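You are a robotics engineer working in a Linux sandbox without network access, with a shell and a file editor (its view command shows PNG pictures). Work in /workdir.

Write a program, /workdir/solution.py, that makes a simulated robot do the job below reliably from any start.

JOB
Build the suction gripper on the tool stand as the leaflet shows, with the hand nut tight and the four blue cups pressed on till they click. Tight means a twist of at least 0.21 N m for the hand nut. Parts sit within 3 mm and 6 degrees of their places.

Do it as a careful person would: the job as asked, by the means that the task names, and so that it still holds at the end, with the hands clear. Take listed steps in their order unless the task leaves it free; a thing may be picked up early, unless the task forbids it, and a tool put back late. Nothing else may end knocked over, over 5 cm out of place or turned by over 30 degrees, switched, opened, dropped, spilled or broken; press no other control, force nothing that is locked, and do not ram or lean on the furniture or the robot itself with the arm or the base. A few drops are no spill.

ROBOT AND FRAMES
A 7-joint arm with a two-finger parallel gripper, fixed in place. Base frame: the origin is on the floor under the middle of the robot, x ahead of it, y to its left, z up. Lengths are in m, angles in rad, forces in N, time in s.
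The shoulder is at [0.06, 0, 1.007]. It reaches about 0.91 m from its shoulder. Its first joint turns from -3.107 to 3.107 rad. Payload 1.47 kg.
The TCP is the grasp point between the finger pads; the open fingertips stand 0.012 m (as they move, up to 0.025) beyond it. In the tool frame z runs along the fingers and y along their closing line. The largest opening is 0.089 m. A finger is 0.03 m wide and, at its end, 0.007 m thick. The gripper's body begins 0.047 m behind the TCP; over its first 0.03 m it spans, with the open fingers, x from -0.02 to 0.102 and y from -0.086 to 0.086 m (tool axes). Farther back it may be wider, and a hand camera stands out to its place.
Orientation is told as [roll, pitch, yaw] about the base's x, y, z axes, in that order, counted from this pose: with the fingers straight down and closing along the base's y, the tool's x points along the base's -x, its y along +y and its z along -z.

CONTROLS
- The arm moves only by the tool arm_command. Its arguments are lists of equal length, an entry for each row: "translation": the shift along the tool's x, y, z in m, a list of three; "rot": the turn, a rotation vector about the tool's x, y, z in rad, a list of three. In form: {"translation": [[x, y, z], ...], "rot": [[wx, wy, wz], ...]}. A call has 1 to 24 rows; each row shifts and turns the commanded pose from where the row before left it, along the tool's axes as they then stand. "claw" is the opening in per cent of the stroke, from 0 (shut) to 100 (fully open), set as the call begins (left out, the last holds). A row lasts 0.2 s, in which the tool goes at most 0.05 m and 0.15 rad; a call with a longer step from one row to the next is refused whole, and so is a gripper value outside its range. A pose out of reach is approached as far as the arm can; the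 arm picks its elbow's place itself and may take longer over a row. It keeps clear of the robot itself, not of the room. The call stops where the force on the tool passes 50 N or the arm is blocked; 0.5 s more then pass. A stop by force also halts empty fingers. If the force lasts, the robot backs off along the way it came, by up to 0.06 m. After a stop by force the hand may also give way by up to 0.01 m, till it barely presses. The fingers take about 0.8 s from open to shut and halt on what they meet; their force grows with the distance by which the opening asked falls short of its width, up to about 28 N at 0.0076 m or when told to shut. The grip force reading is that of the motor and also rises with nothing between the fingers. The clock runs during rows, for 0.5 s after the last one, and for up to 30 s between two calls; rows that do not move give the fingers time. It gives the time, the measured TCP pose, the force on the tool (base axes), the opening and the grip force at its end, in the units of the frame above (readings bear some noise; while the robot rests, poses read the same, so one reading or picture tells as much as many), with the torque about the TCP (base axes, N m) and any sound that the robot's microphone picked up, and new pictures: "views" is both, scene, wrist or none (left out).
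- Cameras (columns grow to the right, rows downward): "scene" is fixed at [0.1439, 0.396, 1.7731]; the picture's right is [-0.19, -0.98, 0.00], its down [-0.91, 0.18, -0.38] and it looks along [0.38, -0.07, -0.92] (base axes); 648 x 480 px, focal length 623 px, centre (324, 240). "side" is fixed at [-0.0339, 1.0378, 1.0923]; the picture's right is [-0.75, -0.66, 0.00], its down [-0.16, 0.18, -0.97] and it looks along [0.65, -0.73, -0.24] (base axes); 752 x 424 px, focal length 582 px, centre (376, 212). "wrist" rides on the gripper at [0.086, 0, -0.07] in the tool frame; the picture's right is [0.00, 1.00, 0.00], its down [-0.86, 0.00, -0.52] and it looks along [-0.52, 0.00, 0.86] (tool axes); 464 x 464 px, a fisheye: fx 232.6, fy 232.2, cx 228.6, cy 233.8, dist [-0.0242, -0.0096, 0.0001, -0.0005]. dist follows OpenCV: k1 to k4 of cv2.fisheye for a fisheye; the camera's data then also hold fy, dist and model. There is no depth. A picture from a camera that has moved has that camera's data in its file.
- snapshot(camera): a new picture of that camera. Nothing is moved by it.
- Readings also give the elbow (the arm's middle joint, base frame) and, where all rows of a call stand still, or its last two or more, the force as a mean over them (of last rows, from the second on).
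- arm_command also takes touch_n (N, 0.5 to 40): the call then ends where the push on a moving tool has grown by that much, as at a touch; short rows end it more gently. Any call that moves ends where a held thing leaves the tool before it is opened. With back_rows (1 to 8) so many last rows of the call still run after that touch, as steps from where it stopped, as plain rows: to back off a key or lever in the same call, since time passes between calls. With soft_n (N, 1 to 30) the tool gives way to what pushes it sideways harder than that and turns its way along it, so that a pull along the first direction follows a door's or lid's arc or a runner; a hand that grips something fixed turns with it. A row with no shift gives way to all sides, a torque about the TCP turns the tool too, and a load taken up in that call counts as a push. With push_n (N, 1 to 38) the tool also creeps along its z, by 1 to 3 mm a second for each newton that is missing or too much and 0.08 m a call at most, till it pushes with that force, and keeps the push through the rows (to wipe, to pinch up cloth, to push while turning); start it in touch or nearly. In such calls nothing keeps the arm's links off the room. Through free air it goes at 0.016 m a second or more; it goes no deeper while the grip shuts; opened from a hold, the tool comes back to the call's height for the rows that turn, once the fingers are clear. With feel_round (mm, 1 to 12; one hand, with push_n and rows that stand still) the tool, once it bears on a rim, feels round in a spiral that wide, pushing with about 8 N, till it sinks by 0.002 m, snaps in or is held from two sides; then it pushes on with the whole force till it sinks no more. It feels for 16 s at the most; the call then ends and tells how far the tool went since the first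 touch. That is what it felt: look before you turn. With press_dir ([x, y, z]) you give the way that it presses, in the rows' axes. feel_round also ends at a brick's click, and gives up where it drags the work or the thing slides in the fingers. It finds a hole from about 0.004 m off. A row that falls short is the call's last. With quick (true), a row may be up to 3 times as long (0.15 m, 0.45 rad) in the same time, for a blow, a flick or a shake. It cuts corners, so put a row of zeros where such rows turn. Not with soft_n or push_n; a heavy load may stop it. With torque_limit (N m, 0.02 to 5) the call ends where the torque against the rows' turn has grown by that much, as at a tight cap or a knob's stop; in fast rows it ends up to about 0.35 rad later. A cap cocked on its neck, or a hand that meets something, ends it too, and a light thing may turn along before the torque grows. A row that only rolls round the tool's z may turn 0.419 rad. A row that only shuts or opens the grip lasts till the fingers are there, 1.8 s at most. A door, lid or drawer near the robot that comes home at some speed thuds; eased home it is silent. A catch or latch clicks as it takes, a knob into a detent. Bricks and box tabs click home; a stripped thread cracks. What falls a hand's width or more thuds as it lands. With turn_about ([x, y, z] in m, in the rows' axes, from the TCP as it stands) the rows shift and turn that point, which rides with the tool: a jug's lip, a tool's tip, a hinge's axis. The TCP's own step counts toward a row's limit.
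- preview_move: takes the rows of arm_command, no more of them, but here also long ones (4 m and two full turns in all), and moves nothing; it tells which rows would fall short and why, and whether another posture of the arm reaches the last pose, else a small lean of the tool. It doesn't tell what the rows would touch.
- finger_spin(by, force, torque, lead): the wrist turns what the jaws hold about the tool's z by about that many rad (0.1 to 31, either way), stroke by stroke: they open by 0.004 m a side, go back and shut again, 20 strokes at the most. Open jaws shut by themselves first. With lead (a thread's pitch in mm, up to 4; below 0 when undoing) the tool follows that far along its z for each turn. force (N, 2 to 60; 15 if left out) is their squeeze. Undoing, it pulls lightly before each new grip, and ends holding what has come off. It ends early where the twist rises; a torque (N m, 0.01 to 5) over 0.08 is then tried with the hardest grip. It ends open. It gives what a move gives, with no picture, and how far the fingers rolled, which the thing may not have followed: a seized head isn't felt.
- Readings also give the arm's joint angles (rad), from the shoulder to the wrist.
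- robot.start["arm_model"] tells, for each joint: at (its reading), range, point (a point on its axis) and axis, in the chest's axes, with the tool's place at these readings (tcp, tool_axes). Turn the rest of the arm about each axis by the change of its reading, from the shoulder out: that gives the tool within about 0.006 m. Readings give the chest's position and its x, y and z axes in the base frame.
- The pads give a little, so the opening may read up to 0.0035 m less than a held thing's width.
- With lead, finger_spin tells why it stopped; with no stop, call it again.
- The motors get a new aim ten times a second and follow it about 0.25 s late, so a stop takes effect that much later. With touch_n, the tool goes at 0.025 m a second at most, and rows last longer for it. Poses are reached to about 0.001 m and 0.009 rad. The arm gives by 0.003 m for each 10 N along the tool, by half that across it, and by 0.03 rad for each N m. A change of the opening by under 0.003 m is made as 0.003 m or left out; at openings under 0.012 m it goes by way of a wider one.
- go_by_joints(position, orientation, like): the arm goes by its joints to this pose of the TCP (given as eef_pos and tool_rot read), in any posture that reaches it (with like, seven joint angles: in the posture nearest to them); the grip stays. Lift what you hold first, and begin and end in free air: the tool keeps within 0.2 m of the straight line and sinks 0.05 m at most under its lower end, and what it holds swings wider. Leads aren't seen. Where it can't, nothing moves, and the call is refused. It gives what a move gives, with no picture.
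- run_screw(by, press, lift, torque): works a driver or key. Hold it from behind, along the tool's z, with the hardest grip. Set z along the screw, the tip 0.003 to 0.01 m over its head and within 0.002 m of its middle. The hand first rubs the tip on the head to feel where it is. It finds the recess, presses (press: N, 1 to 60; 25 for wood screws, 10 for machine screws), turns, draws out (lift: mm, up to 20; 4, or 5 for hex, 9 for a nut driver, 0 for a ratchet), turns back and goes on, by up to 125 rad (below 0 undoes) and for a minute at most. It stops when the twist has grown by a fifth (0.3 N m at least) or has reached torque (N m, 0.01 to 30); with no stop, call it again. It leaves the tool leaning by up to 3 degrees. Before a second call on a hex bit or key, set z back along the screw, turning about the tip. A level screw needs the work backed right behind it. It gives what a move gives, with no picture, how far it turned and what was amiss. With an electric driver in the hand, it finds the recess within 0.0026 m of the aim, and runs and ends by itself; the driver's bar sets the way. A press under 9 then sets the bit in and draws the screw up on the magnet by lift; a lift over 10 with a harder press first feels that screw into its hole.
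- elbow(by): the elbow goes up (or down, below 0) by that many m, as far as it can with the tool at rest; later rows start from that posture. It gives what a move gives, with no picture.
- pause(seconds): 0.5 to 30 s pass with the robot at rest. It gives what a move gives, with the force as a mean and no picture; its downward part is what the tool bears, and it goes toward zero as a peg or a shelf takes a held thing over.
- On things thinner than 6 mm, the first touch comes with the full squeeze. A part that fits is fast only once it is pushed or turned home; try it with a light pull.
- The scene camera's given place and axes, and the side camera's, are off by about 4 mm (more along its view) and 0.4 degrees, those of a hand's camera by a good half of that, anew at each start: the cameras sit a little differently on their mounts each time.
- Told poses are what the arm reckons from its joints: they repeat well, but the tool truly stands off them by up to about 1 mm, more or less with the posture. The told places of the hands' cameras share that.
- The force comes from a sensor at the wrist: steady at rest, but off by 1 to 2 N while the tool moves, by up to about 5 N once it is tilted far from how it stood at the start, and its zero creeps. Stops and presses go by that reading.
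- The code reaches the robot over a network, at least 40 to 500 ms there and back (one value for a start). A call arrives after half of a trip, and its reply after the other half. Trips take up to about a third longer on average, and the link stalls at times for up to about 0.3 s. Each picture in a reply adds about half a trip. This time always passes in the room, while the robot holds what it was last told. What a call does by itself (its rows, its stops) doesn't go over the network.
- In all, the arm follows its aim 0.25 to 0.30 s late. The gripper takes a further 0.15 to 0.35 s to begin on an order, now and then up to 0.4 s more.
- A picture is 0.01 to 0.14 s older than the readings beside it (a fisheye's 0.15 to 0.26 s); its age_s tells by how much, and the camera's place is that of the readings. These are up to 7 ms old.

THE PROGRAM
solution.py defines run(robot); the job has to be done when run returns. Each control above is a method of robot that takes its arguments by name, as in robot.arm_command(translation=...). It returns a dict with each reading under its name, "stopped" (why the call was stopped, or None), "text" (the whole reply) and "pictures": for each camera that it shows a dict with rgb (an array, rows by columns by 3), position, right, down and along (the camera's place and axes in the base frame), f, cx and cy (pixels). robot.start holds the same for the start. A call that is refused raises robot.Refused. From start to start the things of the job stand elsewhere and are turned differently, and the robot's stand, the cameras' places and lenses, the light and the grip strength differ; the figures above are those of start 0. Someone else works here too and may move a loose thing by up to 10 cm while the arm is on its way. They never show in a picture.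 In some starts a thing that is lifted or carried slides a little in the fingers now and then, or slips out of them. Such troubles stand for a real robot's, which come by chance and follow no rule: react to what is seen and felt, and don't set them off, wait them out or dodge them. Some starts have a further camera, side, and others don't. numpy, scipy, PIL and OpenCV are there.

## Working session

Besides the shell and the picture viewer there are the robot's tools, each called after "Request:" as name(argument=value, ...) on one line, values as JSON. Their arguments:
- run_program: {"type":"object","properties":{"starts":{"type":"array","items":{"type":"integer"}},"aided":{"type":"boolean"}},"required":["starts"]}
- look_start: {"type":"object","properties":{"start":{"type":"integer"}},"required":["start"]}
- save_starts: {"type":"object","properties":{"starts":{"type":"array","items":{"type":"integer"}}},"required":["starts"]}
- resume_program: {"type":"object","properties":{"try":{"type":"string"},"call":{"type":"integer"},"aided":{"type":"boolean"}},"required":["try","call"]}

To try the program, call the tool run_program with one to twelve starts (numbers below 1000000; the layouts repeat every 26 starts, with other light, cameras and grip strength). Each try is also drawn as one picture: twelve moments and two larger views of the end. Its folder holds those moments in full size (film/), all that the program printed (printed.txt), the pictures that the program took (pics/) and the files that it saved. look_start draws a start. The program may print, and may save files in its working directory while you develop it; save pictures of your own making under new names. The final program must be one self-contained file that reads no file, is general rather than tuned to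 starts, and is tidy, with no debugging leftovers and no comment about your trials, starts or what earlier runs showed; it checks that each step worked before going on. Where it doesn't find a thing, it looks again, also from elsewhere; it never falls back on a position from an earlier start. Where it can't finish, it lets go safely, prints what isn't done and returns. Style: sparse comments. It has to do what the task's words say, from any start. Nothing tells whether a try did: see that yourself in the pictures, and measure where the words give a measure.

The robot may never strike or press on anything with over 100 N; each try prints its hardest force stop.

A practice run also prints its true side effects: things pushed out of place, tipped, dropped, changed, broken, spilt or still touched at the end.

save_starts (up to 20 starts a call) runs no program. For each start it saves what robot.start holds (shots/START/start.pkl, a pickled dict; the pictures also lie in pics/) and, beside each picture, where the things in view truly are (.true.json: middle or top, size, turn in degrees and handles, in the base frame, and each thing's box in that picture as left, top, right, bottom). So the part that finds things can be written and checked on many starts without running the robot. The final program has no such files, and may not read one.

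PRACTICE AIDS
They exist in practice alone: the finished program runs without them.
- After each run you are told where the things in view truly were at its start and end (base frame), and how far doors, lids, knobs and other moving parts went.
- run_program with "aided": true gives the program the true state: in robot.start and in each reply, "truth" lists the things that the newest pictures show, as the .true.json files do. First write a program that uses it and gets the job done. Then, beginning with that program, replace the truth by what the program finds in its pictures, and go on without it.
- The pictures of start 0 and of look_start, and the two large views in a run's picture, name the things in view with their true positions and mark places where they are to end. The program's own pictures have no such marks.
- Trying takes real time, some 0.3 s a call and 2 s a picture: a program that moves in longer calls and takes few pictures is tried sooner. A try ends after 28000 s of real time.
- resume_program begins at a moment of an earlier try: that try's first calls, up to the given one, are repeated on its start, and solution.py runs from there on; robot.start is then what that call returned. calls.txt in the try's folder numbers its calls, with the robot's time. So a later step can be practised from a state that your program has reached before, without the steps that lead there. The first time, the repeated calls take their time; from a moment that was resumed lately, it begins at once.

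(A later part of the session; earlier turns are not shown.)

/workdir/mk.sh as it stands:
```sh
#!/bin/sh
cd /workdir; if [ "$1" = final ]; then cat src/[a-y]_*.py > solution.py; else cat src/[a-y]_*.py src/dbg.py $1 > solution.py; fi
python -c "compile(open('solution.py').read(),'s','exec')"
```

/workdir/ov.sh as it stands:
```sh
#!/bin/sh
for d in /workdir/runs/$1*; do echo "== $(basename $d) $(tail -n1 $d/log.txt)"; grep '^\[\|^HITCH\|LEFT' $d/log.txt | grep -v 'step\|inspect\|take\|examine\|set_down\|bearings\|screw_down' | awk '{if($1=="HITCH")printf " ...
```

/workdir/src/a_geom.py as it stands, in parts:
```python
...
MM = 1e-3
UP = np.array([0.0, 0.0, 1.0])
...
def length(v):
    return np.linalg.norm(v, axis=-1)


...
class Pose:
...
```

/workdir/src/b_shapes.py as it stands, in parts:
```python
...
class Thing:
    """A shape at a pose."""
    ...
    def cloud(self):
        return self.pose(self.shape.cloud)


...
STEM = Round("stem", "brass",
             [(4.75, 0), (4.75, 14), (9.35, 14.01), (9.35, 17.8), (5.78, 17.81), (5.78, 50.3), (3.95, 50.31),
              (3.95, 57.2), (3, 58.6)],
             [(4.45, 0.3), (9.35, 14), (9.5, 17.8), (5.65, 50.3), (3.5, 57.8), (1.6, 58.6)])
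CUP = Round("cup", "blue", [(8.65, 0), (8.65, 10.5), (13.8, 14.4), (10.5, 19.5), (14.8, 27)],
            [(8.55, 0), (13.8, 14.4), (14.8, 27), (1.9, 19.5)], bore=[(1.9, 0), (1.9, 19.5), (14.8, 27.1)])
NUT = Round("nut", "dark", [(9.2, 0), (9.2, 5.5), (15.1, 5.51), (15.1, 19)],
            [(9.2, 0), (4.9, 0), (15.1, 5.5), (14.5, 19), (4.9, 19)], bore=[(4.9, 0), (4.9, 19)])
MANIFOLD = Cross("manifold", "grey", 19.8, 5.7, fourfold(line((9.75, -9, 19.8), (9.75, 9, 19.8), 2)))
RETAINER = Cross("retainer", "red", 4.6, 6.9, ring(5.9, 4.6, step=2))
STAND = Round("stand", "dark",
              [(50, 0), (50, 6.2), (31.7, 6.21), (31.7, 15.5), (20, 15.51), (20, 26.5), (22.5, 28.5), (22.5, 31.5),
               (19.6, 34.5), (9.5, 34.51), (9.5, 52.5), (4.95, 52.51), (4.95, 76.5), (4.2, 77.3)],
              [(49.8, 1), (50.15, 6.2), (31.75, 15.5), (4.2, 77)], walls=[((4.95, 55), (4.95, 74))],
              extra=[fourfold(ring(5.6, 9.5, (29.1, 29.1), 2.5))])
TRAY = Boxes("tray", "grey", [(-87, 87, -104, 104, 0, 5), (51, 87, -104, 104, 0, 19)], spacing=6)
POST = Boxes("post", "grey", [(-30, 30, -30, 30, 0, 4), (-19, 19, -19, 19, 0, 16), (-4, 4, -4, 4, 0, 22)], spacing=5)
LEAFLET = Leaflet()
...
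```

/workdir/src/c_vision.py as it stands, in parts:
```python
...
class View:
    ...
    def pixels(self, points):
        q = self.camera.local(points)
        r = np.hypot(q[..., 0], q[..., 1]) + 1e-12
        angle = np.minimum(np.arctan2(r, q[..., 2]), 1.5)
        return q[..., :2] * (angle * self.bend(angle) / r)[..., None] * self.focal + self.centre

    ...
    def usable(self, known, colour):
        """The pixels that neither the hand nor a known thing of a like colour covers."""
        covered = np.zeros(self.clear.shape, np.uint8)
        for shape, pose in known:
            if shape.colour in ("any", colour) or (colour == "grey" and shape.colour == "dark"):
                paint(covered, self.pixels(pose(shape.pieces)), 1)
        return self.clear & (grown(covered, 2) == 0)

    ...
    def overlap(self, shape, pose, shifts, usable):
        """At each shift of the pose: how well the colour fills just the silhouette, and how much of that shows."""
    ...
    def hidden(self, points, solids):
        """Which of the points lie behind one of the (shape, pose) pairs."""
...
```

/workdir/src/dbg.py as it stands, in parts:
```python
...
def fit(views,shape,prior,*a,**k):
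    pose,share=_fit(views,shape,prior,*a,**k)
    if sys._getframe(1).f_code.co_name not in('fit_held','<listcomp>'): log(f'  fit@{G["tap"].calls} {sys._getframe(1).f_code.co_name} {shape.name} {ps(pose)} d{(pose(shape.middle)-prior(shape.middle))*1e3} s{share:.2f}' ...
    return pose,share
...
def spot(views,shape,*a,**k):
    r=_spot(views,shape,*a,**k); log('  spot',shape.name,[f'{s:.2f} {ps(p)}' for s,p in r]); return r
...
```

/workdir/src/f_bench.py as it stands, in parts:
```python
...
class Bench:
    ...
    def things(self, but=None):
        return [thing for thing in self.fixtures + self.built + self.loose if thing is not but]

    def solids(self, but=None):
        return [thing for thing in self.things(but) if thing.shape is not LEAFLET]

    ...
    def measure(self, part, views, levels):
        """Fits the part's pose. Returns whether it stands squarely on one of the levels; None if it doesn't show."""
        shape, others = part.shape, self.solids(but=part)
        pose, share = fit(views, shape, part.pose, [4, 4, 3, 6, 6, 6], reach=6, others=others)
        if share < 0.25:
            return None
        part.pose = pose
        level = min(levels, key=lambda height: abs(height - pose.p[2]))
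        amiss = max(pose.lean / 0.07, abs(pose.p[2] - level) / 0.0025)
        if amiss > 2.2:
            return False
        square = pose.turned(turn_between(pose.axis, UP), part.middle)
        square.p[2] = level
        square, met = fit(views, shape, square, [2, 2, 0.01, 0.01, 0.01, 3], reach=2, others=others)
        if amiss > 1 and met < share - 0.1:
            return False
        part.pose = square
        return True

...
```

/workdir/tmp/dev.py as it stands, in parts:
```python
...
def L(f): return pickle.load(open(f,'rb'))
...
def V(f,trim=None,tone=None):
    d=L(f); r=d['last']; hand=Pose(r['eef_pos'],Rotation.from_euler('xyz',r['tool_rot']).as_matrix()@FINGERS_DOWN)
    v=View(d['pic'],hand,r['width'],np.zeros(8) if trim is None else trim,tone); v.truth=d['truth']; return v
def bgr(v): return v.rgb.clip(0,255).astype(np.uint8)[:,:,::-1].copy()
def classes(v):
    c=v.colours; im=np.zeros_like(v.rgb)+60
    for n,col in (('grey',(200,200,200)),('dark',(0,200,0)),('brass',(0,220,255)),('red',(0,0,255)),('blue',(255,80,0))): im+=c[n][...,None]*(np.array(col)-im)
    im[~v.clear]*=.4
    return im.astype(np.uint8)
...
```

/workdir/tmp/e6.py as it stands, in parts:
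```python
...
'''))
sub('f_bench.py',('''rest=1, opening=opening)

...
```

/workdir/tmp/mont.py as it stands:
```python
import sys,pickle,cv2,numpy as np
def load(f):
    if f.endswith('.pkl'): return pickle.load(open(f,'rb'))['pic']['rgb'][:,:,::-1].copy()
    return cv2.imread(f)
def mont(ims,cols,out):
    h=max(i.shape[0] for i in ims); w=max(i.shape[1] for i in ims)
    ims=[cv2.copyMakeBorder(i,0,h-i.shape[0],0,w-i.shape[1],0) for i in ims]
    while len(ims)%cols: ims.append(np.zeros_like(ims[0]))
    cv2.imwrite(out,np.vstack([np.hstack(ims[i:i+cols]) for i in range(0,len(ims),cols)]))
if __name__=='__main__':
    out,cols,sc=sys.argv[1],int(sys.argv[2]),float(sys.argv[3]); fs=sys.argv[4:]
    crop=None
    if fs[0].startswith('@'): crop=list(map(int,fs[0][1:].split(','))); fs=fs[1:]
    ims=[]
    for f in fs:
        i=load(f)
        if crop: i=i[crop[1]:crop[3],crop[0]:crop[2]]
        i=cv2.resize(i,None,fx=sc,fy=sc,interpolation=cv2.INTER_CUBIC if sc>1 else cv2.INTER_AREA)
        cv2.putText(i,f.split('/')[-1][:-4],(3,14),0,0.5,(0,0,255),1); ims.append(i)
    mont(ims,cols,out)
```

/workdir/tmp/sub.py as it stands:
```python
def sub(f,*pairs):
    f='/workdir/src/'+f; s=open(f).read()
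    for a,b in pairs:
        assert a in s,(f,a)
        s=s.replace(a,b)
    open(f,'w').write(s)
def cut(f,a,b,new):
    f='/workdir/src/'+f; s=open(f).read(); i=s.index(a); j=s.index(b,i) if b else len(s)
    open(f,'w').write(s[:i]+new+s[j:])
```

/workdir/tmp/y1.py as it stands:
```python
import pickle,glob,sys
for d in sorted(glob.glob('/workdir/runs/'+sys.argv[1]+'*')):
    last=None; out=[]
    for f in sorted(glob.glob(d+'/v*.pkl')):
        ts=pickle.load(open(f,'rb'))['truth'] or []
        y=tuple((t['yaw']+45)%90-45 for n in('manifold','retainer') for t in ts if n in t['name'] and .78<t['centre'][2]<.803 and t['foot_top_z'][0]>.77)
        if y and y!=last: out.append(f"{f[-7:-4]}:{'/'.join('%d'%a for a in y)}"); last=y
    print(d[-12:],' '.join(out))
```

```bash
cd /workdir && ./ov.sh 022; grep -v '^  \.\|step' runs/022_start210/log.txt | cut -c1-190 | head -70
```

```text
== 022_start210 END 136 calls 290 s
[4]move_aside:cup [27]move_aside:cup [49]move_aside:cup LEFT cup [78]move_aside:cup [110]m 
[0] examine cup [634.2 652.6  11.7] y90.0 a[ 0.  56.9] t=1028.5
  fit@4 measure cup [634.  653.5   9. ] y92.9 a[-2.1 54.8] d[-0.7  0.4 -0.4] s0.90 | err [ 0.5  0.4 -0. ] tilt 72
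[4] move_aside cup [634.  653.5   9. ] y92.9 a[-2.1 54.8] t=1034.9
  plan cup 0.0s None
  plan cup 0.0s None
  plan cup 0.0s None
  FETCH cup 0.0s cost 4.24 swivel 0.20 tilt 1.08 w 0.034 -> [380.4 357.4   0. ] lean -1.23
[4] take  t=1034.9
  fit@6 sight cup [633.5 653.8   9. ] y92.7 a[-1.9 54.8] d[-0.4  0.3  0. ] s0.83 | err [ 0.   0.7 -0. ] tilt 72
  +8 arm n9 touch_n=6 p[624.4 657.9  28.5] F[0.0, 0.8, -2.9] T-0.07 w46.5 j0.7  
  fit@13 sight cup [633.7 653.4   9. ] y92.6 a[-1.8 54.8] d[ 0.3 -0.4  0. ] s0.72 | err [ 0.3  0.3 -0. ] tilt 72
[16] set_down  t=1053.8
  +20 arm n7 touch_n=4 p[370.5 350.   35.4] F[-0.4, 0.5, -3.1] T-0.08 w21.1 j-0.0  
  +21 arm n10 touch_n=2.5 p[370.7 350.3  26.6] F[-0.4, 0.6, -2.9] T-0.1 w21.1 j-0.0  
[23] examine cup [378.4 345.1   8.9] y81.4 a[ 9.8 53.9] t=1070.6
  fit@27 measure cup [374.7 343.8   9.6] y79.8 a[19.1 51.2] d[-1.5 -1.9  0.8] s0.87 | err [ 0.2 -0.1  0.6] tilt 72
[27] move_aside cup [374.7 343.8   9.6] y79.8 a[19.1 51.2] t=1077.9
  plan cup 0.0s None
  plan cup 0.0s None
  plan cup 0.0s cost 0.34 swivel 0.37 tilt 0.00 -> [353.7 327.6   0. ] swivel -1.80 lean -1.27
[27] take  t=1077.9
  fit@29 sight cup [374.5 344.5   9.6] y79.9 a[19.1 51.3] d[-0.2  0.7 -0. ] s0.98 | err [0.  0.6 0.6] tilt 72
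  +30 arm n9 touch_n=6 p[379.4 357.5  31. ] F[0.0, 0.9, -0.2] T-0.01 w41.8 j0.8  
  fit@32 sight cup [374.3 344.    9.6] y79.8 a[19.1 51.2] d[-0.2 -0.5  0. ] s0.94 | err [-0.1  0.   0.6] tilt 72
  held@34 cup [374.9 346.8   7.9] y-109.8 a[17.  46.3] d[2.8 0.1 2. ] | err [0.9 2.7 1.7] tilt 73
[36] set_down  t=1092.5
  held@38 cup [346.2 337.2  38.2] y128.8 a[ 31.  -44.4] d[-1.8  0.3 -2. ] | err [ 0.5 -1.3  1.6] tilt 73
  +40 arm n7 touch_n=4 p[353.7 328.4  38.6] F[-0.1, 0.5, -0.4] T-0.01 w20.1 j0.4  
  +41 arm n11 touch_n=2.5 p[353.3 328.8  30.6] F[-0.1, 0.6, -0.2] T-0.01 w20.1 j0.4  STOP stopped in row 11: the force on the tool changed by as much as was asked; the commanded pose now lie
[44] examine cup [345.8 338.6  10.9] y127.3 a[ 31.7 -44.5] t=1110.0
  fit@49 measure cup [350.1 334.2   9.8] y126.1 a[ 27.  -41.4] d[ 3.2 -3.7  1.6] s0.50 | err [-0.6  1.4  2.6] tilt 86
[49] move_aside cup [350.1 334.2   9.8] y126.1 a[ 27.  -41.4] t=1119.7
  plan cup 0.2s cost 2.69 swivel 1.34 tilt 0.45 -> [380.4 357.4   0. ] swivel 0.00 lean 0.00
[49] take  t=1119.7
  fit@51 sight cup [349.4 333.7   9.8] y126.1 a[ 27.  -41.4] d[-0.7 -0.4 -0. ] s0.54 | err [-1.2  1.   2.6] tilt 86
  +53 arm n9 touch_n=6 p[359.8 316.8  32.7] F[0.4, 1.7, -0.8] T0.05 w41.5 j-0.3  
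  fit@56 sight cup [349.8 333.3   9.8] y127.5 a[ 28.  -40.8] d[ 0.7 -0.3  0. ] s0.48 | err [-0.5  0.7  2.6] tilt 86
  held@58 cup [347.5 335.9  17.2] y-59.0 a[ 31.4 -47.8] d[ 6.3 -0.8 -4.8] | err [-1.1  0.7  4.1] tilt 85
[60] set_down  t=1138.5
  held@62 cup [385.2 364.   29.9] y-131.8 a[-12.3 -15.3] d[0.3 0.2 0.7] | err [3.3 4.4 0.6] tilt 25
  +64 arm n6 touch_n=4 p[384.5 361.8  39.7] F[-0.2, 1.1, 0.3] T0.06 w20.5 j-0.6  
  +65 arm n10 touch_n=2.5 p[384.5 362.1  33.1] F[0.1, 1.2, 0.8] T0.05 w20.5 j-0.6  STOP stopped in row 10: the force on the tool changed by as much as was asked; the commanded pose now lies 
[70] examine cup [380.9 357.7   5.3] y-131.6 a[ 0.2 -0.3] t=1160.3
  fit@74 has_left cup [379.7 357.6   5.3] y-131.6 a[ 0.2 -0.3] d[-1.1 -0.1  0. ] s0.18 | err [14.8  7.6  4.8] tilt 86
  LEFT cup [380.9 357.7   5.3] y-131.6 a[ 0.2 -0.3] | err [15.9  7.6  4.8] tilt 86
  spot cup ['0.65 [377.4 356.3  11.7] y-150.0 a[-49.2 -28.4]']
  fit@74 measure cup [374.4 358.9  12.9] y-149.4 a[-41.9 -38.7] d[-1.3  0.1  0.9] s0.74 | err [-0.5 -0.2  0.2] tilt 86
[74] examine cup [374.4 358.9  12.9] y-149.4 a[-41.9 -38.7] t=1165.6
  fit@78 measure cup [374.7 359.   12.8] y-155.1 a[-42.2 -38.4] d[ 0.2  0.2 -0.2] s0.82 | err [-0.3 -0.   0. ] tilt 86
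[78] move_aside cup [374.7 359.   12.8] y-155.1 a[-42.2 -38.4] t=1170.5
  plan cup 0.4s cost 3.71 swivel -0.12 tilt 0.90 -> [380.4 357.4   0. ] swivel 0.00 lean 0.00
[78] take  t=1170.5
  fit@80 sight cup [374.5 359.   12.8] y-155.2 a[-42.3 -38.3] d[-0.2 -0.   0. ] s0.94 | err [-0.5 -0.   0. ] tilt 86
  +81 arm n9 touch_n=6 p[354.9 341.6  30.3] F[-0.5, 0.3, -2.4] T-0.07 w41.5 j0.2  
  fit@83 sight cup [374.4 359.   12.8] y-154.9 a[-42.  -38.6] d[ 0. -0.  0.] s0.76 | err [-0.5 -0.1  0. ] tilt 86
  held@85 cup [374.7 359.8  16.2] y-135.7 a[-42.2 -38.7] d[ 3.  -0.2 -1.6] | err [-0.3  0.7  2.5] tilt 85
[87] set_down  t=1185.5
  held@89 cup [382.5 361.   29.1] y-131.7 a[-2.7 -3.3] d[ 0.5 -0.1  0.8] | err [ 0.8  2.2 -0.4] tilt 1
  +91 arm n6 touch_n=4 p[389.1 366.8  40.4] F[0.1, 0.9, 0.4] T0.04 w20.1 j-0.6  
  +92 arm n11 touch_n=2.5 p[388.5 366.6  29.8] F[-0.2, 1.0, 0.5] T0.07 w20.1 j-0.5  
[96] examine cup [379.9 357.1   2.1] y-131.8 a[ 0.  -0.1] t=1207.8
  fit@100 measure cup [381.1 357.1   0.7] y-131.8 a[-0.8 -1.1] d[ 1.  -0.2 -1.3] s0.96 | err [0.9 0.8 0.2] tilt 0
  fit@100 measure cup [380.9 356.7   0. ] y-131.8 a[-0. -0.] d[-0.  -0.2  0. ] s0.94 | err [ 0.9  0.7 -0.5] tilt 0
  plan cup 0.1s cost 0.06 swivel -0.00 tilt 0.10 -> [691.1 298.7  91.7] swivel 0.00 lean 0.00
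[100] take  t=1213.0
  fit@102 sight cup [380.2 356.6   0. ] y-131.8 a[0. 0.] d[-0.7 -0.1 -0. ] s0.98 | err [ 0.2  0.6 -0.5] tilt 0
  +104 arm n9 touch_n=6 p[378.8 355.4  31.7] F[-0.2, 0.7, -0.2] T-0.01 w42.5 j0.7  
  fit@106 sight cup [380.3 356.8   0. ] y-131.8 a[0. 0.] d[0.1 0.2 0. ] s0.74 | err [ 0.3  0.8 -0.5] tilt 0
  held@108 cup [380.2 356.8  -0.4] y-132.1 a[-0.1  0. ] d[-0.1  0.1  1. ] | err [ 0.2 -0.2 -0.9] tilt 1
[110] mount  t=1228.4
```

```bash
cd /workdir/tmp && cat > e4.py <<'E'
from sub import *
sub('f_bench.py',
('''        shape, others = part.shape, self.solids(but=part)
        pose, share = fit(views, shape, part.pose, [4, 4, 3, 6, 6, 6], reach=6, others=others)
''','''        shape, others, guesses = part.shape, self.solids(but=part), [part.pose]
        if part.pose.lean > 0.2:
            guesses += [pose for _, pose in spot(views, shape, self.things(but=part), self.floor,
                                                 lambda p: length((p - part.middle)[:2]) < 0.03)]
        pose, share = max((fit(views, shape, guess, [4, 4, 3, 6, 6, 6], reach=6, others=others) for guess in guesses),
                          key=lambda result: result[1])
'''))
sub('dbg.py',("not in('fit_held','<listcomp>')","not in('fit_held','<listcomp>','xx')"))
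E
python e4.py; cd ..; ./mk.sh; df -h /workdir | tail -1; du -sh runs
```

```text
/dev/vda        252G  4.0G   78G   5% /
2.5G	runs
```

Request:
run_program(starts=[260,268,269,271,272,273,274,275,276], aided=true)

```text
start 260: the program ran to its end; ended at 572 s after 308 calls; force stops 0; side effects: none; picture: runs/023_start260/film.png
truly, at the start (base frame, m): cross manifold middle [0.507, 0.601, 0.75], turned 15.0 degrees; cross retainer middle [0.69, 0.52, 0.758], turned -90.0 degrees; brass stem middle [0.67, 0.344, 0.769], turned 136.0 degrees; brass stem middle [0.743, 0.258, 0.769], turned -3.0 degrees; brass stem middle [0.454, 0.302, 0.769], turned -47.0 degrees; brass stem middle [0.7, 0.27, 0.769], turned 123.0 degrees; suction cup middle [0.52, 0.288, 0.754], turned 115.0 degrees; suction cup middle [0.399, 0.265, 0.754], turned -6.0 degrees; suction cup middle [0.555, 0.188, 0.759], turned -150.0 degrees; suction cup middle [0.471, -0.041, 0.754], turned -88.0 degrees; hand nut middle [0.569, 0.453, 0.749], turned -63.0 degrees
truly, at the end (base frame, m): cross manifold middle [0.591, 0.35, 0.785], turned -1.0 degrees; cross retainer middle [0.69, 0.52, 0.758], turned -90.0 degrees; brass stem middle [0.359, 0.377, 0.769], turned 158.0 degrees; brass stem middle [0.743, 0.258, 0.769], turned -3.0 degrees; brass stem middle [0.454, 0.302, 0.769], turned -47.0 degrees; brass stem middle [0.577, -0.063, 0.769], turned 93.0 degrees; suction cup middle [0.52, 0.288, 0.754], turned 115.0 degrees; suction cup middle [0.399, 0.265, 0.754], turned -6.0 degrees; suction cup middle [0.555, 0.188, 0.759], turned -150.0 degrees; suction cup middle [0.471, -0.041, 0.754], turned -88.0 degrees; hand nut middle [0.569, 0.453,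 0.749], turned -63.0 degrees
Hitch: the part left the fingers
Hitch: a part has been moved
Hitch: a part has been moved
Hitch: a part has been moved
Hitch: a part has been moved
Hitch: a part has been moved
Hitch: a part has been moved
Not done: 4 x stem, 1 x retainer, 1 x nut, 4 x cup, tightening the nut

start 268: the program ran to its end; ended at 1175 s after 586 calls; force stops 0; side effects: none; picture: runs/023_start268/film.png
truly, at the start (base frame, m): cross manifold middle [0.398, 0.353, 0.75], turned -107.0 degrees; cross retainer middle [0.69, 0.37, 0.758], turned -90.0 degrees; brass stem middle [0.695, 0.236, 0.769], turned -78.0 degrees; brass stem middle [0.668, 0.142, 0.769], turned -33.0 degrees; brass stem middle [0.556, 0.054, 0.774], turned -149.0 degrees; brass stem middle [0.755, 0.156, 0.769], turned -87.0 degrees; suction cup middle [0.514, 0.231, 0.754], turned -162.0 degrees; suction cup middle [0.727, 0.037, 0.754], turned 98.0 degrees; suction cup middle [0.45, 0.14, 0.754], turned -126.0 degrees; suction cup middle [0.444, 0.015, 0.754], turned 51.0 degrees; hand nut middle [0.72, -0.049, 0.749], turned -97.0 degrees
truly, at the end (base frame, m): cross manifold middle [0.59, 0.2, 0.785], turned 178.0 degrees; cross retainer middle [0.591, 0.199, 0.801], turned -92.0 degrees; brass stem middle [0.641, 0.198, 0.809], turned -82.0 degrees; brass stem middle [0.593, 0.25, 0.809], turned -21.0 degrees; brass stem middle [0.589, 0.15, 0.809], turned -141.0 degrees; brass stem middle [0.541, 0.202, 0.809], turned -88.0 degrees; suction cup middle [0.541, 0.202, 0.845], turned -128.0 degrees; suction cup middle [0.641, 0.198, 0.845], turned 143.0 degrees; suction cup middle [0.593, 0.25, 0.845], turned -108.0 degrees; suction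 cup middle [0.589, 0.15, 0.845], turned 65.0 degrees; hand nut middle [0.59, 0.2, 0.813], turned -90.0 degrees
Hitch: a part has been moved
Hitch: the cup does not go on
The gripper is built.

start 269: the program ran to its end; ended at 942 s after 410 calls; force stops 0; side effects: none; picture: runs/023_start269/film.png
truly, at the start (base frame, m): cross manifold middle [0.486, 0.549, 0.75], turned 68.0 degrees; cross retainer middle [0.69, 0.52, 0.758], turned -90.0 degrees; brass stem middle [0.732, 0.285, 0.769], turned 31.0 degrees; brass stem middle [0.694, 0.405, 0.769], turned -156.0 degrees; brass stem middle [0.487, 0.35, 0.769], turned 176.0 degrees; brass stem middle [0.747, 0.196, 0.769], turned -78.0 degrees; suction cup middle [0.512, 0.425, 0.754], turned -104.0 degrees; suction cup middle [0.685, -0.08, 0.754], turned 43.0 degrees; suction cup middle [0.594, 0.167, 0.759], turned -46.0 degrees; suction cup middle [0.685, 0.277, 0.754], turned -15.0 degrees; hand nut middle [0.71, 0.107, 0.749], turned -58.0 degrees
truly, at the end (base frame, m): cross manifold middle [0.59, 0.35, 0.785], turned 0.0 degrees; cross retainer middle [0.59, 0.349, 0.801], turned -90.0 degrees; brass stem middle [0.591, 0.3, 0.809], turned 50.0 degrees; brass stem middle [0.54, 0.35, 0.809], turned -156.0 degrees; brass stem middle [0.59, 0.4, 0.809], turned -175.0 degrees; brass stem middle [0.641, 0.35, 0.809], turned -29.0 degrees; suction cup middle [0.59, 0.4, 0.845], turned -178.0 degrees; suction cup middle [0.641, 0.351, 0.845], turned 83.0 degrees; suction cup middle [0.591, 0.3, 0.845], turned -32.0 degrees; suction cup middle [0.54, 0.35, 0.845], turned -48.0 degrees; hand nut middle [0.59, 0.35, 0.813], turned -78.0 degrees
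The gripper is built.

start 271: the program ran to its end; ended at 1578 s after 748 calls; force stops 0; side effects: none; picture: runs/023_start271/film.png
truly, at the start (base frame, m): cross manifold middle [0.379, 0.307, 0.75], turned 90.0 degrees; cross retainer middle [0.69, 0.47, 0.758], turned -90.0 degrees; brass stem middle [0.54, 0.119, 0.774], turned -138.0 degrees; brass stem middle [0.615, 0.036, 0.774], turned 168.0 degrees; brass stem middle [0.743, 0.049, 0.769], turned 109.0 degrees; brass stem middle [0.688, 0.352, 0.769], turned -25.0 degrees; suction cup middle [0.759, 0.234, 0.754], turned -71.0 degrees; suction cup middle [0.549, 0.048, 0.759], turned 32.0 degrees; suction cup middle [0.38, 0.177, 0.754], turned 47.0 degrees; suction cup middle [0.478, 0.225, 0.754], turned -150.0 degrees; hand nut middle [0.347, 0.103, 0.749], turned -150.0 degrees
truly, at the end (base frame, m): cross manifold middle [0.59, 0.3, 0.785], turned 90.0 degrees; cross retainer middle [0.591, 0.301, 0.801], turned -90.0 degrees; brass stem middle [0.641, 0.301, 0.809], turned -127.0 degrees; brass stem middle [0.591, 0.251, 0.809], turned -147.0 degrees; brass stem middle [0.591, 0.351, 0.809], turned 138.0 degrees; brass stem middle [0.54, 0.3, 0.809], turned -12.0 degrees; suction cup middle [0.54, 0.3, 0.845], turned -69.0 degrees; suction cup middle [0.591, 0.251, 0.845], turned 53.0 degrees; suction cup middle [0.641, 0.301, 0.845], turned 38.0 degrees; suction cup middle [0.591, 0.351, 0.845], turned -157.0 degrees; hand nut middle [0.59, 0.3, 0.813], turned -178.0 degrees
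Hitch: the cup does not go on
Hitch: the part left the fingers
Hitch: the cup does not go on
Hitch: the arm doesn't get there
Hitch: the cup does not go on
The gripper is built.

start 272: the program ran to its end; ended at 1127 s after 500 calls; force stops 0; side effects: none; picture: runs/023_start272/film.png
truly, at the start (base frame, m): cross manifold middle [0.389, 0.479, 0.75], turned -1.0 degrees; cross retainer middle [0.69, 0.47, 0.758], turned -90.0 degrees; brass stem middle [0.636, 0.332, 0.769], turned -104.0 degrees; brass stem middle [0.707, 0.298, 0.769], turned 92.0 degrees; brass stem middle [0.591, 0.02, 0.774], turned 95.0 degrees; brass stem middle [0.711, 0.239, 0.769], turned 88.0 degrees; suction cup middle [0.399, 0.346, 0.754], turned 154.0 degrees; suction cup middle [0.705, -0.006, 0.754], turned 14.0 degrees; suction cup middle [0.591, 0.149, 0.759], turned 118.0 degrees; suction cup middle [0.533, 0.34, 0.754], turned 25.0 degrees; hand nut middle [0.558, 0.091, 0.754], turned 111.0 degrees
truly, at the end (base frame, m): cross manifold middle [0.59, 0.3, 0.785], turned -91.0 degrees; cross retainer middle [0.59, 0.301, 0.801], turned -91.0 degrees; brass stem middle [0.641, 0.3, 0.809], turned -107.0 degrees; brass stem middle [0.541, 0.302, 0.809], turned 110.0 degrees; brass stem middle [0.589, 0.251, 0.809], turned 118.0 degrees; brass stem middle [0.591, 0.35, 0.809], turned 104.0 degrees; suction cup middle [0.591, 0.35, 0.845], turned 136.0 degrees; suction cup middle [0.641, 0.3, 0.845], turned 38.0 degrees; suction cup middle [0.541, 0.302, 0.845], turned 134.0 degrees; suction cup middle [0.589, 0.251, 0.845], turned 82.0 degrees; hand nut middle [0.59, 0.3, 0.813], turned 93.0 degrees
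Hitch: a part has been moved
The gripper is built.

start 273: the program ran to its end; ended at 1114 s after 537 calls; force stops 0; side effects: none; picture: runs/023_start273/film.png
truly, at the start (base frame, m): cross manifold middle [0.475, 0.167, 0.75], turned 110.0 degrees; cross retainer middle [0.69, 0.17, 0.758], turned -90.0 degrees; brass stem middle [0.451, 0.043, 0.769], turned 152.0 degrees; brass stem middle [0.588, -0.134, 0.774], turned 153.0 degrees; brass stem middle [0.59, -0.194, 0.774], turned -125.0 degrees; brass stem middle [0.379, -0.141, 0.769], turned -69.0 degrees; suction cup middle [0.718, -0.038, 0.754], turned 104.0 degrees; suction cup middle [0.496, 0.017, 0.754], turned -3.0 degrees; suction cup middle [0.529, -0.398, 0.754], turned -93.0 degrees; suction cup middle [0.542, -0.281, 0.759], turned -6.0 degrees; hand nut middle [0.719, 0.022, 0.749], turned -83.0 degrees
truly, at the end (base frame, m): cross manifold middle [0.59, 0.0, 0.785], turned 88.0 degrees; cross retainer middle [0.591, 0.0, 0.801], turned -92.0 degrees; brass stem middle [0.641, -0.002, 0.809], turned 143.0 degrees; brass stem middle [0.589, -0.05, 0.809], turned 160.0 degrees; brass stem middle [0.592, 0.05, 0.809], turned -101.0 degrees; brass stem middle [0.541, 0.001, 0.809], turned -45.0 degrees; suction cup middle [0.589, -0.05, 0.845], turned 100.0 degrees; suction cup middle [0.641, -0.002, 0.845], turned -78.0 degrees; suction cup middle [0.541, 0.001, 0.845], turned -53.0 degrees; suction cup middle [0.592, 0.05, 0.845], turned 39.0 degrees; hand nut middle [0.59, 0.0, 0.813], turned -177.0 degrees
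Hitch: a part has been moved
Hitch: the part left the fingers
The gripper is built.

start 274: the program ran to its end; ended at 996 s after 477 calls; force stops 0; side effects: none; picture: runs/023_start274/film.png
truly, at the start (base frame, m): cross manifold middle [0.514, 0.365, 0.75], turned -99.0 degrees; cross retainer middle [0.74, 0.42, 0.758], turned -90.0 degrees; brass stem middle [0.661, -0.046, 0.774], turned 92.0 degrees; brass stem middle [0.727, 0.189, 0.769], turned 97.0 degrees; brass stem middle [0.786, 0.213, 0.769], turned 68.0 degrees; brass stem middle [0.795, 0.09, 0.769], turned 137.0 degrees; suction cup middle [0.417, 0.202, 0.754], turned 110.0 degrees; suction cup middle [0.473, 0.157, 0.754], turned -26.0 degrees; suction cup middle [0.675, -0.153, 0.754], turned 118.0 degrees; suction cup middle [0.7, 0.252, 0.754], turned 173.0 degrees; hand nut middle [0.52, 0.03, 0.749], turned 133.0 degrees
truly, at the end (base frame, m): cross manifold middle [0.641, 0.249, 0.785], turned 180.0 degrees; cross retainer middle [0.641, 0.25, 0.801], turned -90.0 degrees; brass stem middle [0.641, 0.299, 0.809], turned 54.0 degrees; brass stem middle [0.691, 0.249, 0.809], turned 101.0 degrees; brass stem middle [0.591, 0.25, 0.809], turned 86.0 degrees; brass stem middle [0.641, 0.2, 0.809], turned 171.0 degrees; suction cup middle [0.641, 0.2, 0.845], turned 99.0 degrees; suction cup middle [0.591, 0.25, 0.845], turned -22.0 degrees; suction cup middle [0.691, 0.249, 0.845], turned 150.0 degrees; suction cup middle [0.641, 0.299, 0.845], turned -164.0 degrees; hand nut middle [0.64, 0.25, 0.813], turned 130.0 degrees
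Hitch: the arm doesn't get there
Hitch: the arm doesn't get there
The gripper is built.

start 275: the program ran to its end; ended at 1073 s after 511 calls; force stops 0; side effects: none; picture: runs/023_start275/film.png
truly, at the start (base frame, m): cross manifold middle [0.463, 0.373, 0.75], turned 141.0 degrees; cross retainer middle [0.69, 0.47, 0.758], turned -90.0 degrees; brass stem middle [0.443, -0.012, 0.769], turned -138.0 degrees; brass stem middle [0.664, 0.364, 0.769], turned -106.0 degrees; brass stem middle [0.611, 0.365, 0.769], turned 32.0 degrees; brass stem middle [0.685, 0.167, 0.769], turned 46.0 degrees; suction cup middle [0.745, 0.054, 0.754], turned 101.0 degrees; suction cup middle [0.593, 0.099, 0.759], turned 14.0 degrees; suction cup middle [0.417, 0.224, 0.754], turned -27.0 degrees; suction cup middle [0.447, 0.144, 0.754], turned -20.0 degrees; hand nut middle [0.559, -0.08, 0.749], turned 158.0 degrees
truly, at the end (base frame, m): cross manifold middle [0.59, 0.3, 0.785], turned 89.0 degrees; cross retainer middle [0.59, 0.3, 0.801], turned -91.0 degrees; brass stem middle [0.64, 0.299, 0.809], turned -108.0 degrees; brass stem middle [0.54, 0.301, 0.809], turned -100.0 degrees; brass stem middle [0.591, 0.35, 0.809], turned 27.0 degrees; brass stem middle [0.589, 0.25, 0.809], turned 79.0 degrees; suction cup middle [0.943, 0.047, 0.753], turned 93.0 degrees; suction cup middle [0.589, 0.25, 0.845], turned 31.0 degrees; suction cup middle [0.54, 0.301, 0.845], turned -26.0 degrees; suction cup middle [0.64, 0.299, 0.845], turned -11.0 degrees; hand nut middle [0.59, 0.3, 0.813], turned 157.0 degrees
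Hitch: the part left the fingers
Hitch: there is no way to take the cup
Hitch: there is no way to take the cup
Hitch: there is no way to take the cup
Hitch: there is no way to take the cup
Hitch: there is no way to take the cup
Hitch: there is no way to take the cup
Not done: 1 x cup

start 276: the program ran to its end; ended at 980 s after 540 calls; force stops 0; side effects: none; picture: runs/023_start276/film.png
truly, at the start (base frame, m): cross manifold middle [0.463, 0.379, 0.75], turned -16.0 degrees; cross retainer middle [0.69, 0.37, 0.758], turned -90.0 degrees; brass stem middle [0.739, -0.119, 0.769], turned 5.0 degrees; brass stem middle [0.662, 0.238, 0.769], turned -18.0 degrees; brass stem middle [0.66, 0.115, 0.769], turned 145.0 degrees; brass stem middle [0.351, 0.141, 0.769], turned 40.0 degrees; suction cup middle [0.579, 0.334, 0.754], turned -34.0 degrees; suction cup middle [0.72, 0.065, 0.754], turned -23.0 degrees; suction cup middle [0.408, 0.16, 0.754], turned 61.0 degrees; suction cup middle [0.742, 0.125, 0.754], turned -177.0 degrees; hand nut middle [0.537, -0.033, 0.754], turned 177.0 degrees
truly, at the end (base frame, m): cross manifold middle [0.59, 0.2, 0.785], turned -92.0 degrees; cross retainer middle [0.59, 0.201, 0.801], turned -92.0 degrees; brass stem middle [0.592, 0.25, 0.809], turned 40.0 degrees; brass stem middle [0.54, 0.202, 0.809], turned -52.0 degrees; brass stem middle [0.589, 0.151, 0.809], turned -89.0 degrees; brass stem middle [0.641, 0.199, 0.809], turned 31.0 degrees; suction cup middle [0.54, 0.202, 0.845], turned -56.0 degrees; suction cup middle [0.592, 0.25, 0.845], turned -52.0 degrees; suction cup middle [0.641, 0.199, 0.845], turned 54.0 degrees; suction cup middle [0.589, 0.151, 0.845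], turned -108.0 degrees; hand nut middle [0.59, 0.2, 0.813], turned 178.0 degrees; leaflet middle [0.87, 0.239, 0.873], turned -90.0 degrees
Hitch: a part has been moved
The gripper is built.
```

```bash
cd /workdir; ./ov.sh 023; python tmp/y1.py 023
```

```text
== 023_start260 END 308 calls 804 s
[1]overview [25]move_aside:stem [49]move_aside:stem !the part left the fingers | [82]recover [104]m LEFT cup !a part has been moved | [135]recover [145]overview LEFT cup !a part has been moved | [170]recover [180]overview LEFT cup !a part has been moved | [203]recover [213]overview LEFT cup !a part has been moved | [237]recover [247]overview LEFT cup !a part has been moved | [272]recover [282]overview LEFT cup !a part has been moved | 
== 023_start268 END 586 calls 1731 s
[1]overview [25]move_aside:cup [65]m [94]m [124]m [158]m [200]m [251]m LEFT nut !a part has been moved | [276]recover [299]m [341]tighten [358]move_aside:cup [401]m [433]m !the cup does not go on | [464]recover [497]m [528]m [559]m 
== 023_start269 END 410 calls 1370 s
[1]overview [35]m [61]m [91]m [119]m [157]m [183]m [233]m [265]tighten [289]m [323]m [355]m [384]m 
== 023_start271 END 748 calls 2199 s
[1]overview [34]m [56]move_aside:cup [89]m [128]m [159]m [199]m [228]m [265]m [308]tighten [341]m [380]m !the cup does not go on | [409]recover !the part left the fingers | [412]recover [431]m !the cup does not go on | [458]recover [485]m [526]m [547]move_aside:cup [570]move_aside:cup !the arm doesn't get there | [583]recover [609]m !the cup does not go on | [636]recover LEFT cup [652]overview [670]move_aside:cup [698]move_aside:cup [733]m 
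== 023_start272 END 500 calls 1661 s
[1]overview [25]move_aside:stem [53]move_aside:cup LEFT manifold !a part has been moved | [90]recover [113]m [154]m [179]m [208]m [237]m [271]m [300]m [332]tighten [358]m [387]m [427]m [474]m 
== 023_start273 END 537 calls 1635 s
[1]overview [38]m [77]m LEFT cup !a part has been moved | [98]recover [110]move_aside:cup [140]m [175]m !the part left the fingers | [177]recover [198]m [242]m [302]m [337]m [365]tighten [395]m [431]m [478]m [520]m 
== 023_start274 END 477 calls 1518 s
[1]overview [25]move_aside:cup !the arm doesn't get there | [32]recover [42]move_aside:cup !the arm doesn't get there | [50]recover [60]move_aside:cup [94]m [132]m [161]m [194]m [228]m [255]m [286]m [316]tighten [348]m [377]m [404]m [447]m 
== 023_start275 END 511 calls 1585 s
[1]overview [25]move_aside:stem [66]m [101]m [136]m [164]m [192]m [221]m [258]m [291]tighten [319]m [365]m [406]m [438]m !the part left the fingers | [440]recover [450]move_aside:cup [450]recover [462]move_aside:cup [462]recover [474]move_aside:cup [474]recover [486]move_aside:cup [486]recover [498]move_aside:cup [498]recover [510]move_aside:cup 
== 023_start276 END 540 calls 1367 s
[1]overview [41]m [85]m [140]m [170]m [230]m [262]m [295]m [331]tighten [357]m LEFT cup !a part has been moved | [385]recover [397]move_aside:cup [429]move_aside:cup [462]m [492]m [524]m 
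023_start260 120:-1
023_start268 078:0 100:-2 172:-1 232:-2 268:-2/-2 356:-2/-3 456:-2/-2
023_start269 046:-1 130:0 216:0/0
023_start271 050:0 247:0/0
023_start272 133:0 138:-1 281:-1/-1
023_start273 053:0 084:1 150:0 213:-1 318:-1/-1 488:-1/-2 503:-2/-2
023_start274 105:0 270:0/0
023_start275 085:-1 112:1 117:0 145:1 204:0 240:0/-1 346:-1/-1
023_start276 058:-1 150:0 240:-1 280:-1/-2 372:-2/-2 476:-1/-2 537:-2/-2
```

```bash
cd /workdir && grep -v '^  \.\|step' runs/023_start260/log.txt | cut -c1-230 | awk '/HITCH the part left/{f=1} f' | head -60
```

```text
HITCH the part left the fingers
[82] recover t=178.8
[84] inspect t=182.8
  fit@88 follow group [ 1.2  0.4 -0. ] y0.0 a[-0.  0.] d[1.2 0.4 0. ] s0.70 
  spot manifold ['0.60 [502.1 602.5   0. ] y15.0 a[0. 0.]']
  plan nut 0.2s cost 3.00 swivel 1.20 tilt 0.00 -> [591.2 350.8  63.8] swivel 0.20 lean 0.00
  plan cup 0.8s cost 1.29 swivel 0.40 tilt 0.45 -> [641.2 350.3  92. ] swivel 0.00 lean 0.00
[88] examine manifold [502.1 602.5   0. ] y15.0 a[0. 0.] t=188.5
  fit@92 <genexpr> manifold [502.7 600.2   0.6] y13.5 a[0.1 0.4] d[ 0.6 -2.3  0.6] s0.67 | err [-0.3  0.2  0.5] tilt 0 yaw 13.0
  fit@92 measure manifold [502.8 600.4   0. ] y13.5 a[0. 0.] d[0.1 0.2 0. ] s0.63 | err [-0.2  0.4 -0.1] tilt 0 yaw 13.0
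  plan manifold 0.0s cost 0.21 swivel -0.74 tilt 0.20 -> [591.2 350.8  35.4] swivel -0.59 lean 0.00
[92] take  t=196.2
  fit@94 sight manifold [503.  600.6   0. ] y13.6 a[0. 0.] d[ 0.2  0.2 -0. ] s0.79 | err [-0.   0.6 -0.1] tilt 0 yaw 13.0
  +97 arm n9 touch_n=6 p[461.8 590.5  33. ] F[0.4, -0.2, -0.2] T0.02 w37.9 j-0.4  
  fit@100 sight manifold [502.8 600.4   0. ] y13.6 a[0. 0.] d[-0.2 -0.2  0. ] s0.77 | err [-0.2  0.4 -0.1] tilt 0 yaw 13.0
  held@102 manifold [502.7 600.3   0.8] y13.7 a[0.2 0.2] d[ 0.1  0.  -1. ] | err [-0.3  0.4  0.7] tilt 0 yaw 13.0
[104] mount  t=215.2
  held@109 manifold [591.7 351.2  87.7] y-0.2 a[-0.4  0.2] d[ 0.4 -0.2 -0. ] | err [0.6 0.2 0.6] tilt 0 yaw 0.0
  fit@109 line_up group [-1.  -0.2 -0. ] y0.0 a[-0. -0.] d[-1.  -0.2  0. ] s0.75 
  +111 arm n11 touch_n=3 p[548.1 352.   86.4] F[0.7, -0.6, -2.4] T0.01 w26.0 j-0.5  
  held@114 manifold [592.2 350.5  57.1] y-0.2 a[-0.7  0.1] d[ 0.6 -0.1 -0.3] | err [0.1 0.5 1. ] tilt 0 yaw 0.0
  fit@114 line_up group [-0.6 -0.2 -0. ] y0.0 a[-0. -0.] d[-0.6 -0.2  0. ] s0.66 
  +116 arm n15 touch_n=3 p[548.2 350.4  65.8] F[0.3, -0.3, -2.1] T0.01 w26.0 j-0.5  
[118] inspect manifold [590.5 350.2  35.1] y-0.4 a[-0.2 -0.1] t=241.8
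  fit@122 follow group [ 0.  -0.6 -0. ] y0.0 a[-0. -0.] d[ 0.  -0.6  0. ] s0.68 
  fit@122 <genexpr> manifold [590.9 350.5  35.1] y-0.3 a[0.2 0.3] d[ 0.5  0.4 -0. ] s0.61 | err [-0.1  0.6 -0. ] tilt 0 yaw -1.0
  fit@122 measure manifold [590.9 350.6  35.4] y-0.3 a[0. 0.] d[-0. -0. -0.] s0.63 | err [-0.1  0.6  0.3] tilt 0 yaw -1.0
  plan nut 0.1s cost 3.00 swivel 1.20 tilt 0.00 -> [591.3 350.2  63.8] swivel 0.20 lean 0.00
  plan cup 0.6s cost 1.29 swivel 0.40 tilt 0.45 -> [640.9 350.3  92. ] swivel 0.00 lean 0.00
[124] examine stem [454.2 302.4   0. ] y0.0 a[0. 0.] t=252.8
  fit@128 <genexpr> stem [454.2 302.8   1.6] y-1.2 a[-0.3  0.2] d[-0.2  0.4  1.6] s0.81 | err [-0.   0.9  1.9] tilt 0
  fit@128 measure stem [453.9 302.9   0. ] y-1.2 a[-0. -0.] d[-0.1 -0.   0. ] s0.71 | err [-0.1  0.9  0.3] tilt 0
  fit@128 <genexpr> cup [521.9 288.1   2.1] y-0.5 a[-3.3 -0. ] d[-0.1  0.7  2. ] s0.84 | err [1.1 0.1 1.5] tilt 0
  fit@128 measure cup [521.1 288.9   0. ] y-0.5 a[ 0. -0.] d[0.1 0.8 0. ] s0.58 | err [ 1.1  0.9 -0.5] tilt 0
  fit@128 <genexpr> cup [398.3 265.3   1.3] y-0.0 a[1.9 0.1] d[ 0.6 -0.5  1.3] s0.85 | err [-0.3  0.3  0.8] tilt 0
  fit@128 measure cup [398.6 264.9   0. ] y-0.0 a[0. 0.] d[-0.  -0.4  0. ] s0.70 | err [-0.4 -0.1 -0.5] tilt 0
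  plan stem 0.5s cost 0.75 swivel -0.00 tilt 0.00 -> [590.6 300.6  40.6] swivel 0.00 lean 0.00
[128] take  t=258.7
  fit@130 sight stem [453.4 302.6   0. ] y-1.2 a[-0. -0.] d[-0.6 -0.2  0. ] s0.81 | err [-0.6  0.6  0.3] tilt 0
  +133 arm n6 touch_n=6 p[453.6 302.2  50.2] F[1.0, 0.1, 0.1] T0.01 w23.6 j0.9  
  fit@135 has_left cup [398.6 264.9   0. ] y-0.0 a[0. 0.] d[0. 0. 0.] s0.00 | err [-0.4 -0.1 -0.5] tilt 0
  LEFT cup [398.6 264.9   0. ] y-0.0 a[0. 0.] | err [-0.4 -0.1 -0.5] tilt 0
HITCH a part has been moved
[135] recover t=269.0
[139] inspect t=277.0
  fit@143 follow group [ 0.1 -0.1 -0. ] y0.0 a[-0. -0.] d[ 0.1 -0.1 -0. ] s0.67 
  fit@143 follow group [-0.1  0.1 -0. ] y-0.0 a[ 0. -0.] d[-0. -0. -0.] s0.65 
  spot cup []
[145] overview  t=290.4
  spot cup ['0.74 [399.5 265.7   0. ] y0.0 a[0. 0.]']
  plan nut 0.2s cost 3.00 swivel 1.20 tilt 0.00 -> [591.3 350.2  63.8] swivel 0.20 lean 0.00
  plan cup 0.7s cost 1.28 swivel 0.40 tilt 0.45 -> [640.9 350.2  92. ] swivel 0.00 lean 0.00
[159] examine stem [453.4 302.6   0. ] y-1.2 a[-0. -0.] t=312.4
  fit@163 <genexpr> stem [454.3 302.6   0.8] y-1.4 a[-0.9  0.6] d[0.5 0.3 0.8] s0.80 | err [-0.1  0.9  1.1] tilt 0
  fit@163 measure stem [453.9 302.8  -0. ] y-1.4 a[-0. -0.] d[ 0.1 -0.1 -0. ] s0.78 | err [-0.1  0.8  0.3] tilt 0
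  fit@163 <genexpr> cup [521.7 288.1   1.7] y-1.5 a[-3.  -0.1] d[-0.1 -0.8  1.7] s0.84 | err [1.  0.1 1.2] tilt 0
  fit@163 measure cup [521.3 288.5   0. ] y-1.4 a[-0.  0.] d[0.3 0.4 0. ] s0.70 | err [ 1.3  0.5 -0.5] tilt 0
  fit@163 <genexpr> cup [398.2 264.6   1.3] y-0.0 a[2.1 1.6] d[-0.8 -0.6  1.2] s0.88 | err [-0.3  0.   0.7] tilt 0
  fit@163 measure cup [398.6 264.9   0. ] y0.0 a[ 0. -0.] d[-0.1 -0.1  0. ] s0.78 | err [-0.4 -0.1 -0.5] tilt 0
  plan stem 0.8s cost 0.75 swivel -0.00 tilt 0.00 -> [591.2 400.5  40.6] swivel 0.00 lean 0.00
```

```bash
cd /workdir/tmp && cat > h1.py <<'E'
from dev import *
d='/workdir/runs/023_start260'
SHH={s.name:s for s in(STEM,CUP,NUT,MANIFOLD,RETAINER,STAND,TRAY,POST,LEAFLET)}
st=L(d+'/s122.pkl')
known=[Thing(SHH[a],Pose(p,R)) for n in('fixtures','loose','built') for a,p,R in st[n]]
v=V(f'{d}/v135.pkl',st['trim'],st['tone'])
cup=min(known,key=lambda t:length(t.pose.p-[.3986,.2649,.74]))
im=bgr(v); cl=classes(v)
for q in v.pixels(cup.cloud): cv2.circle(im,tuple(q.round().astype(int)),0,(0,255,0),-1)
oth=[t for t in known if t is not cup]
print(v.hidden(cup.cloud[::5]+UP*MM,[o for o in oth if o.shape is not LEAFLET]).mean(), v.overlap(*cup,np.zeros((1,3)),v.usable(oth,'blue')))
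cv2.imwrite('a.png',cv2.resize(np.hstack([bgr(v),im,cl]),None,fx=1.4,fy=1.4))
E
python h1.py
```

```text
0.21621621621621623 (array([0.204]), array([0.499]))
```

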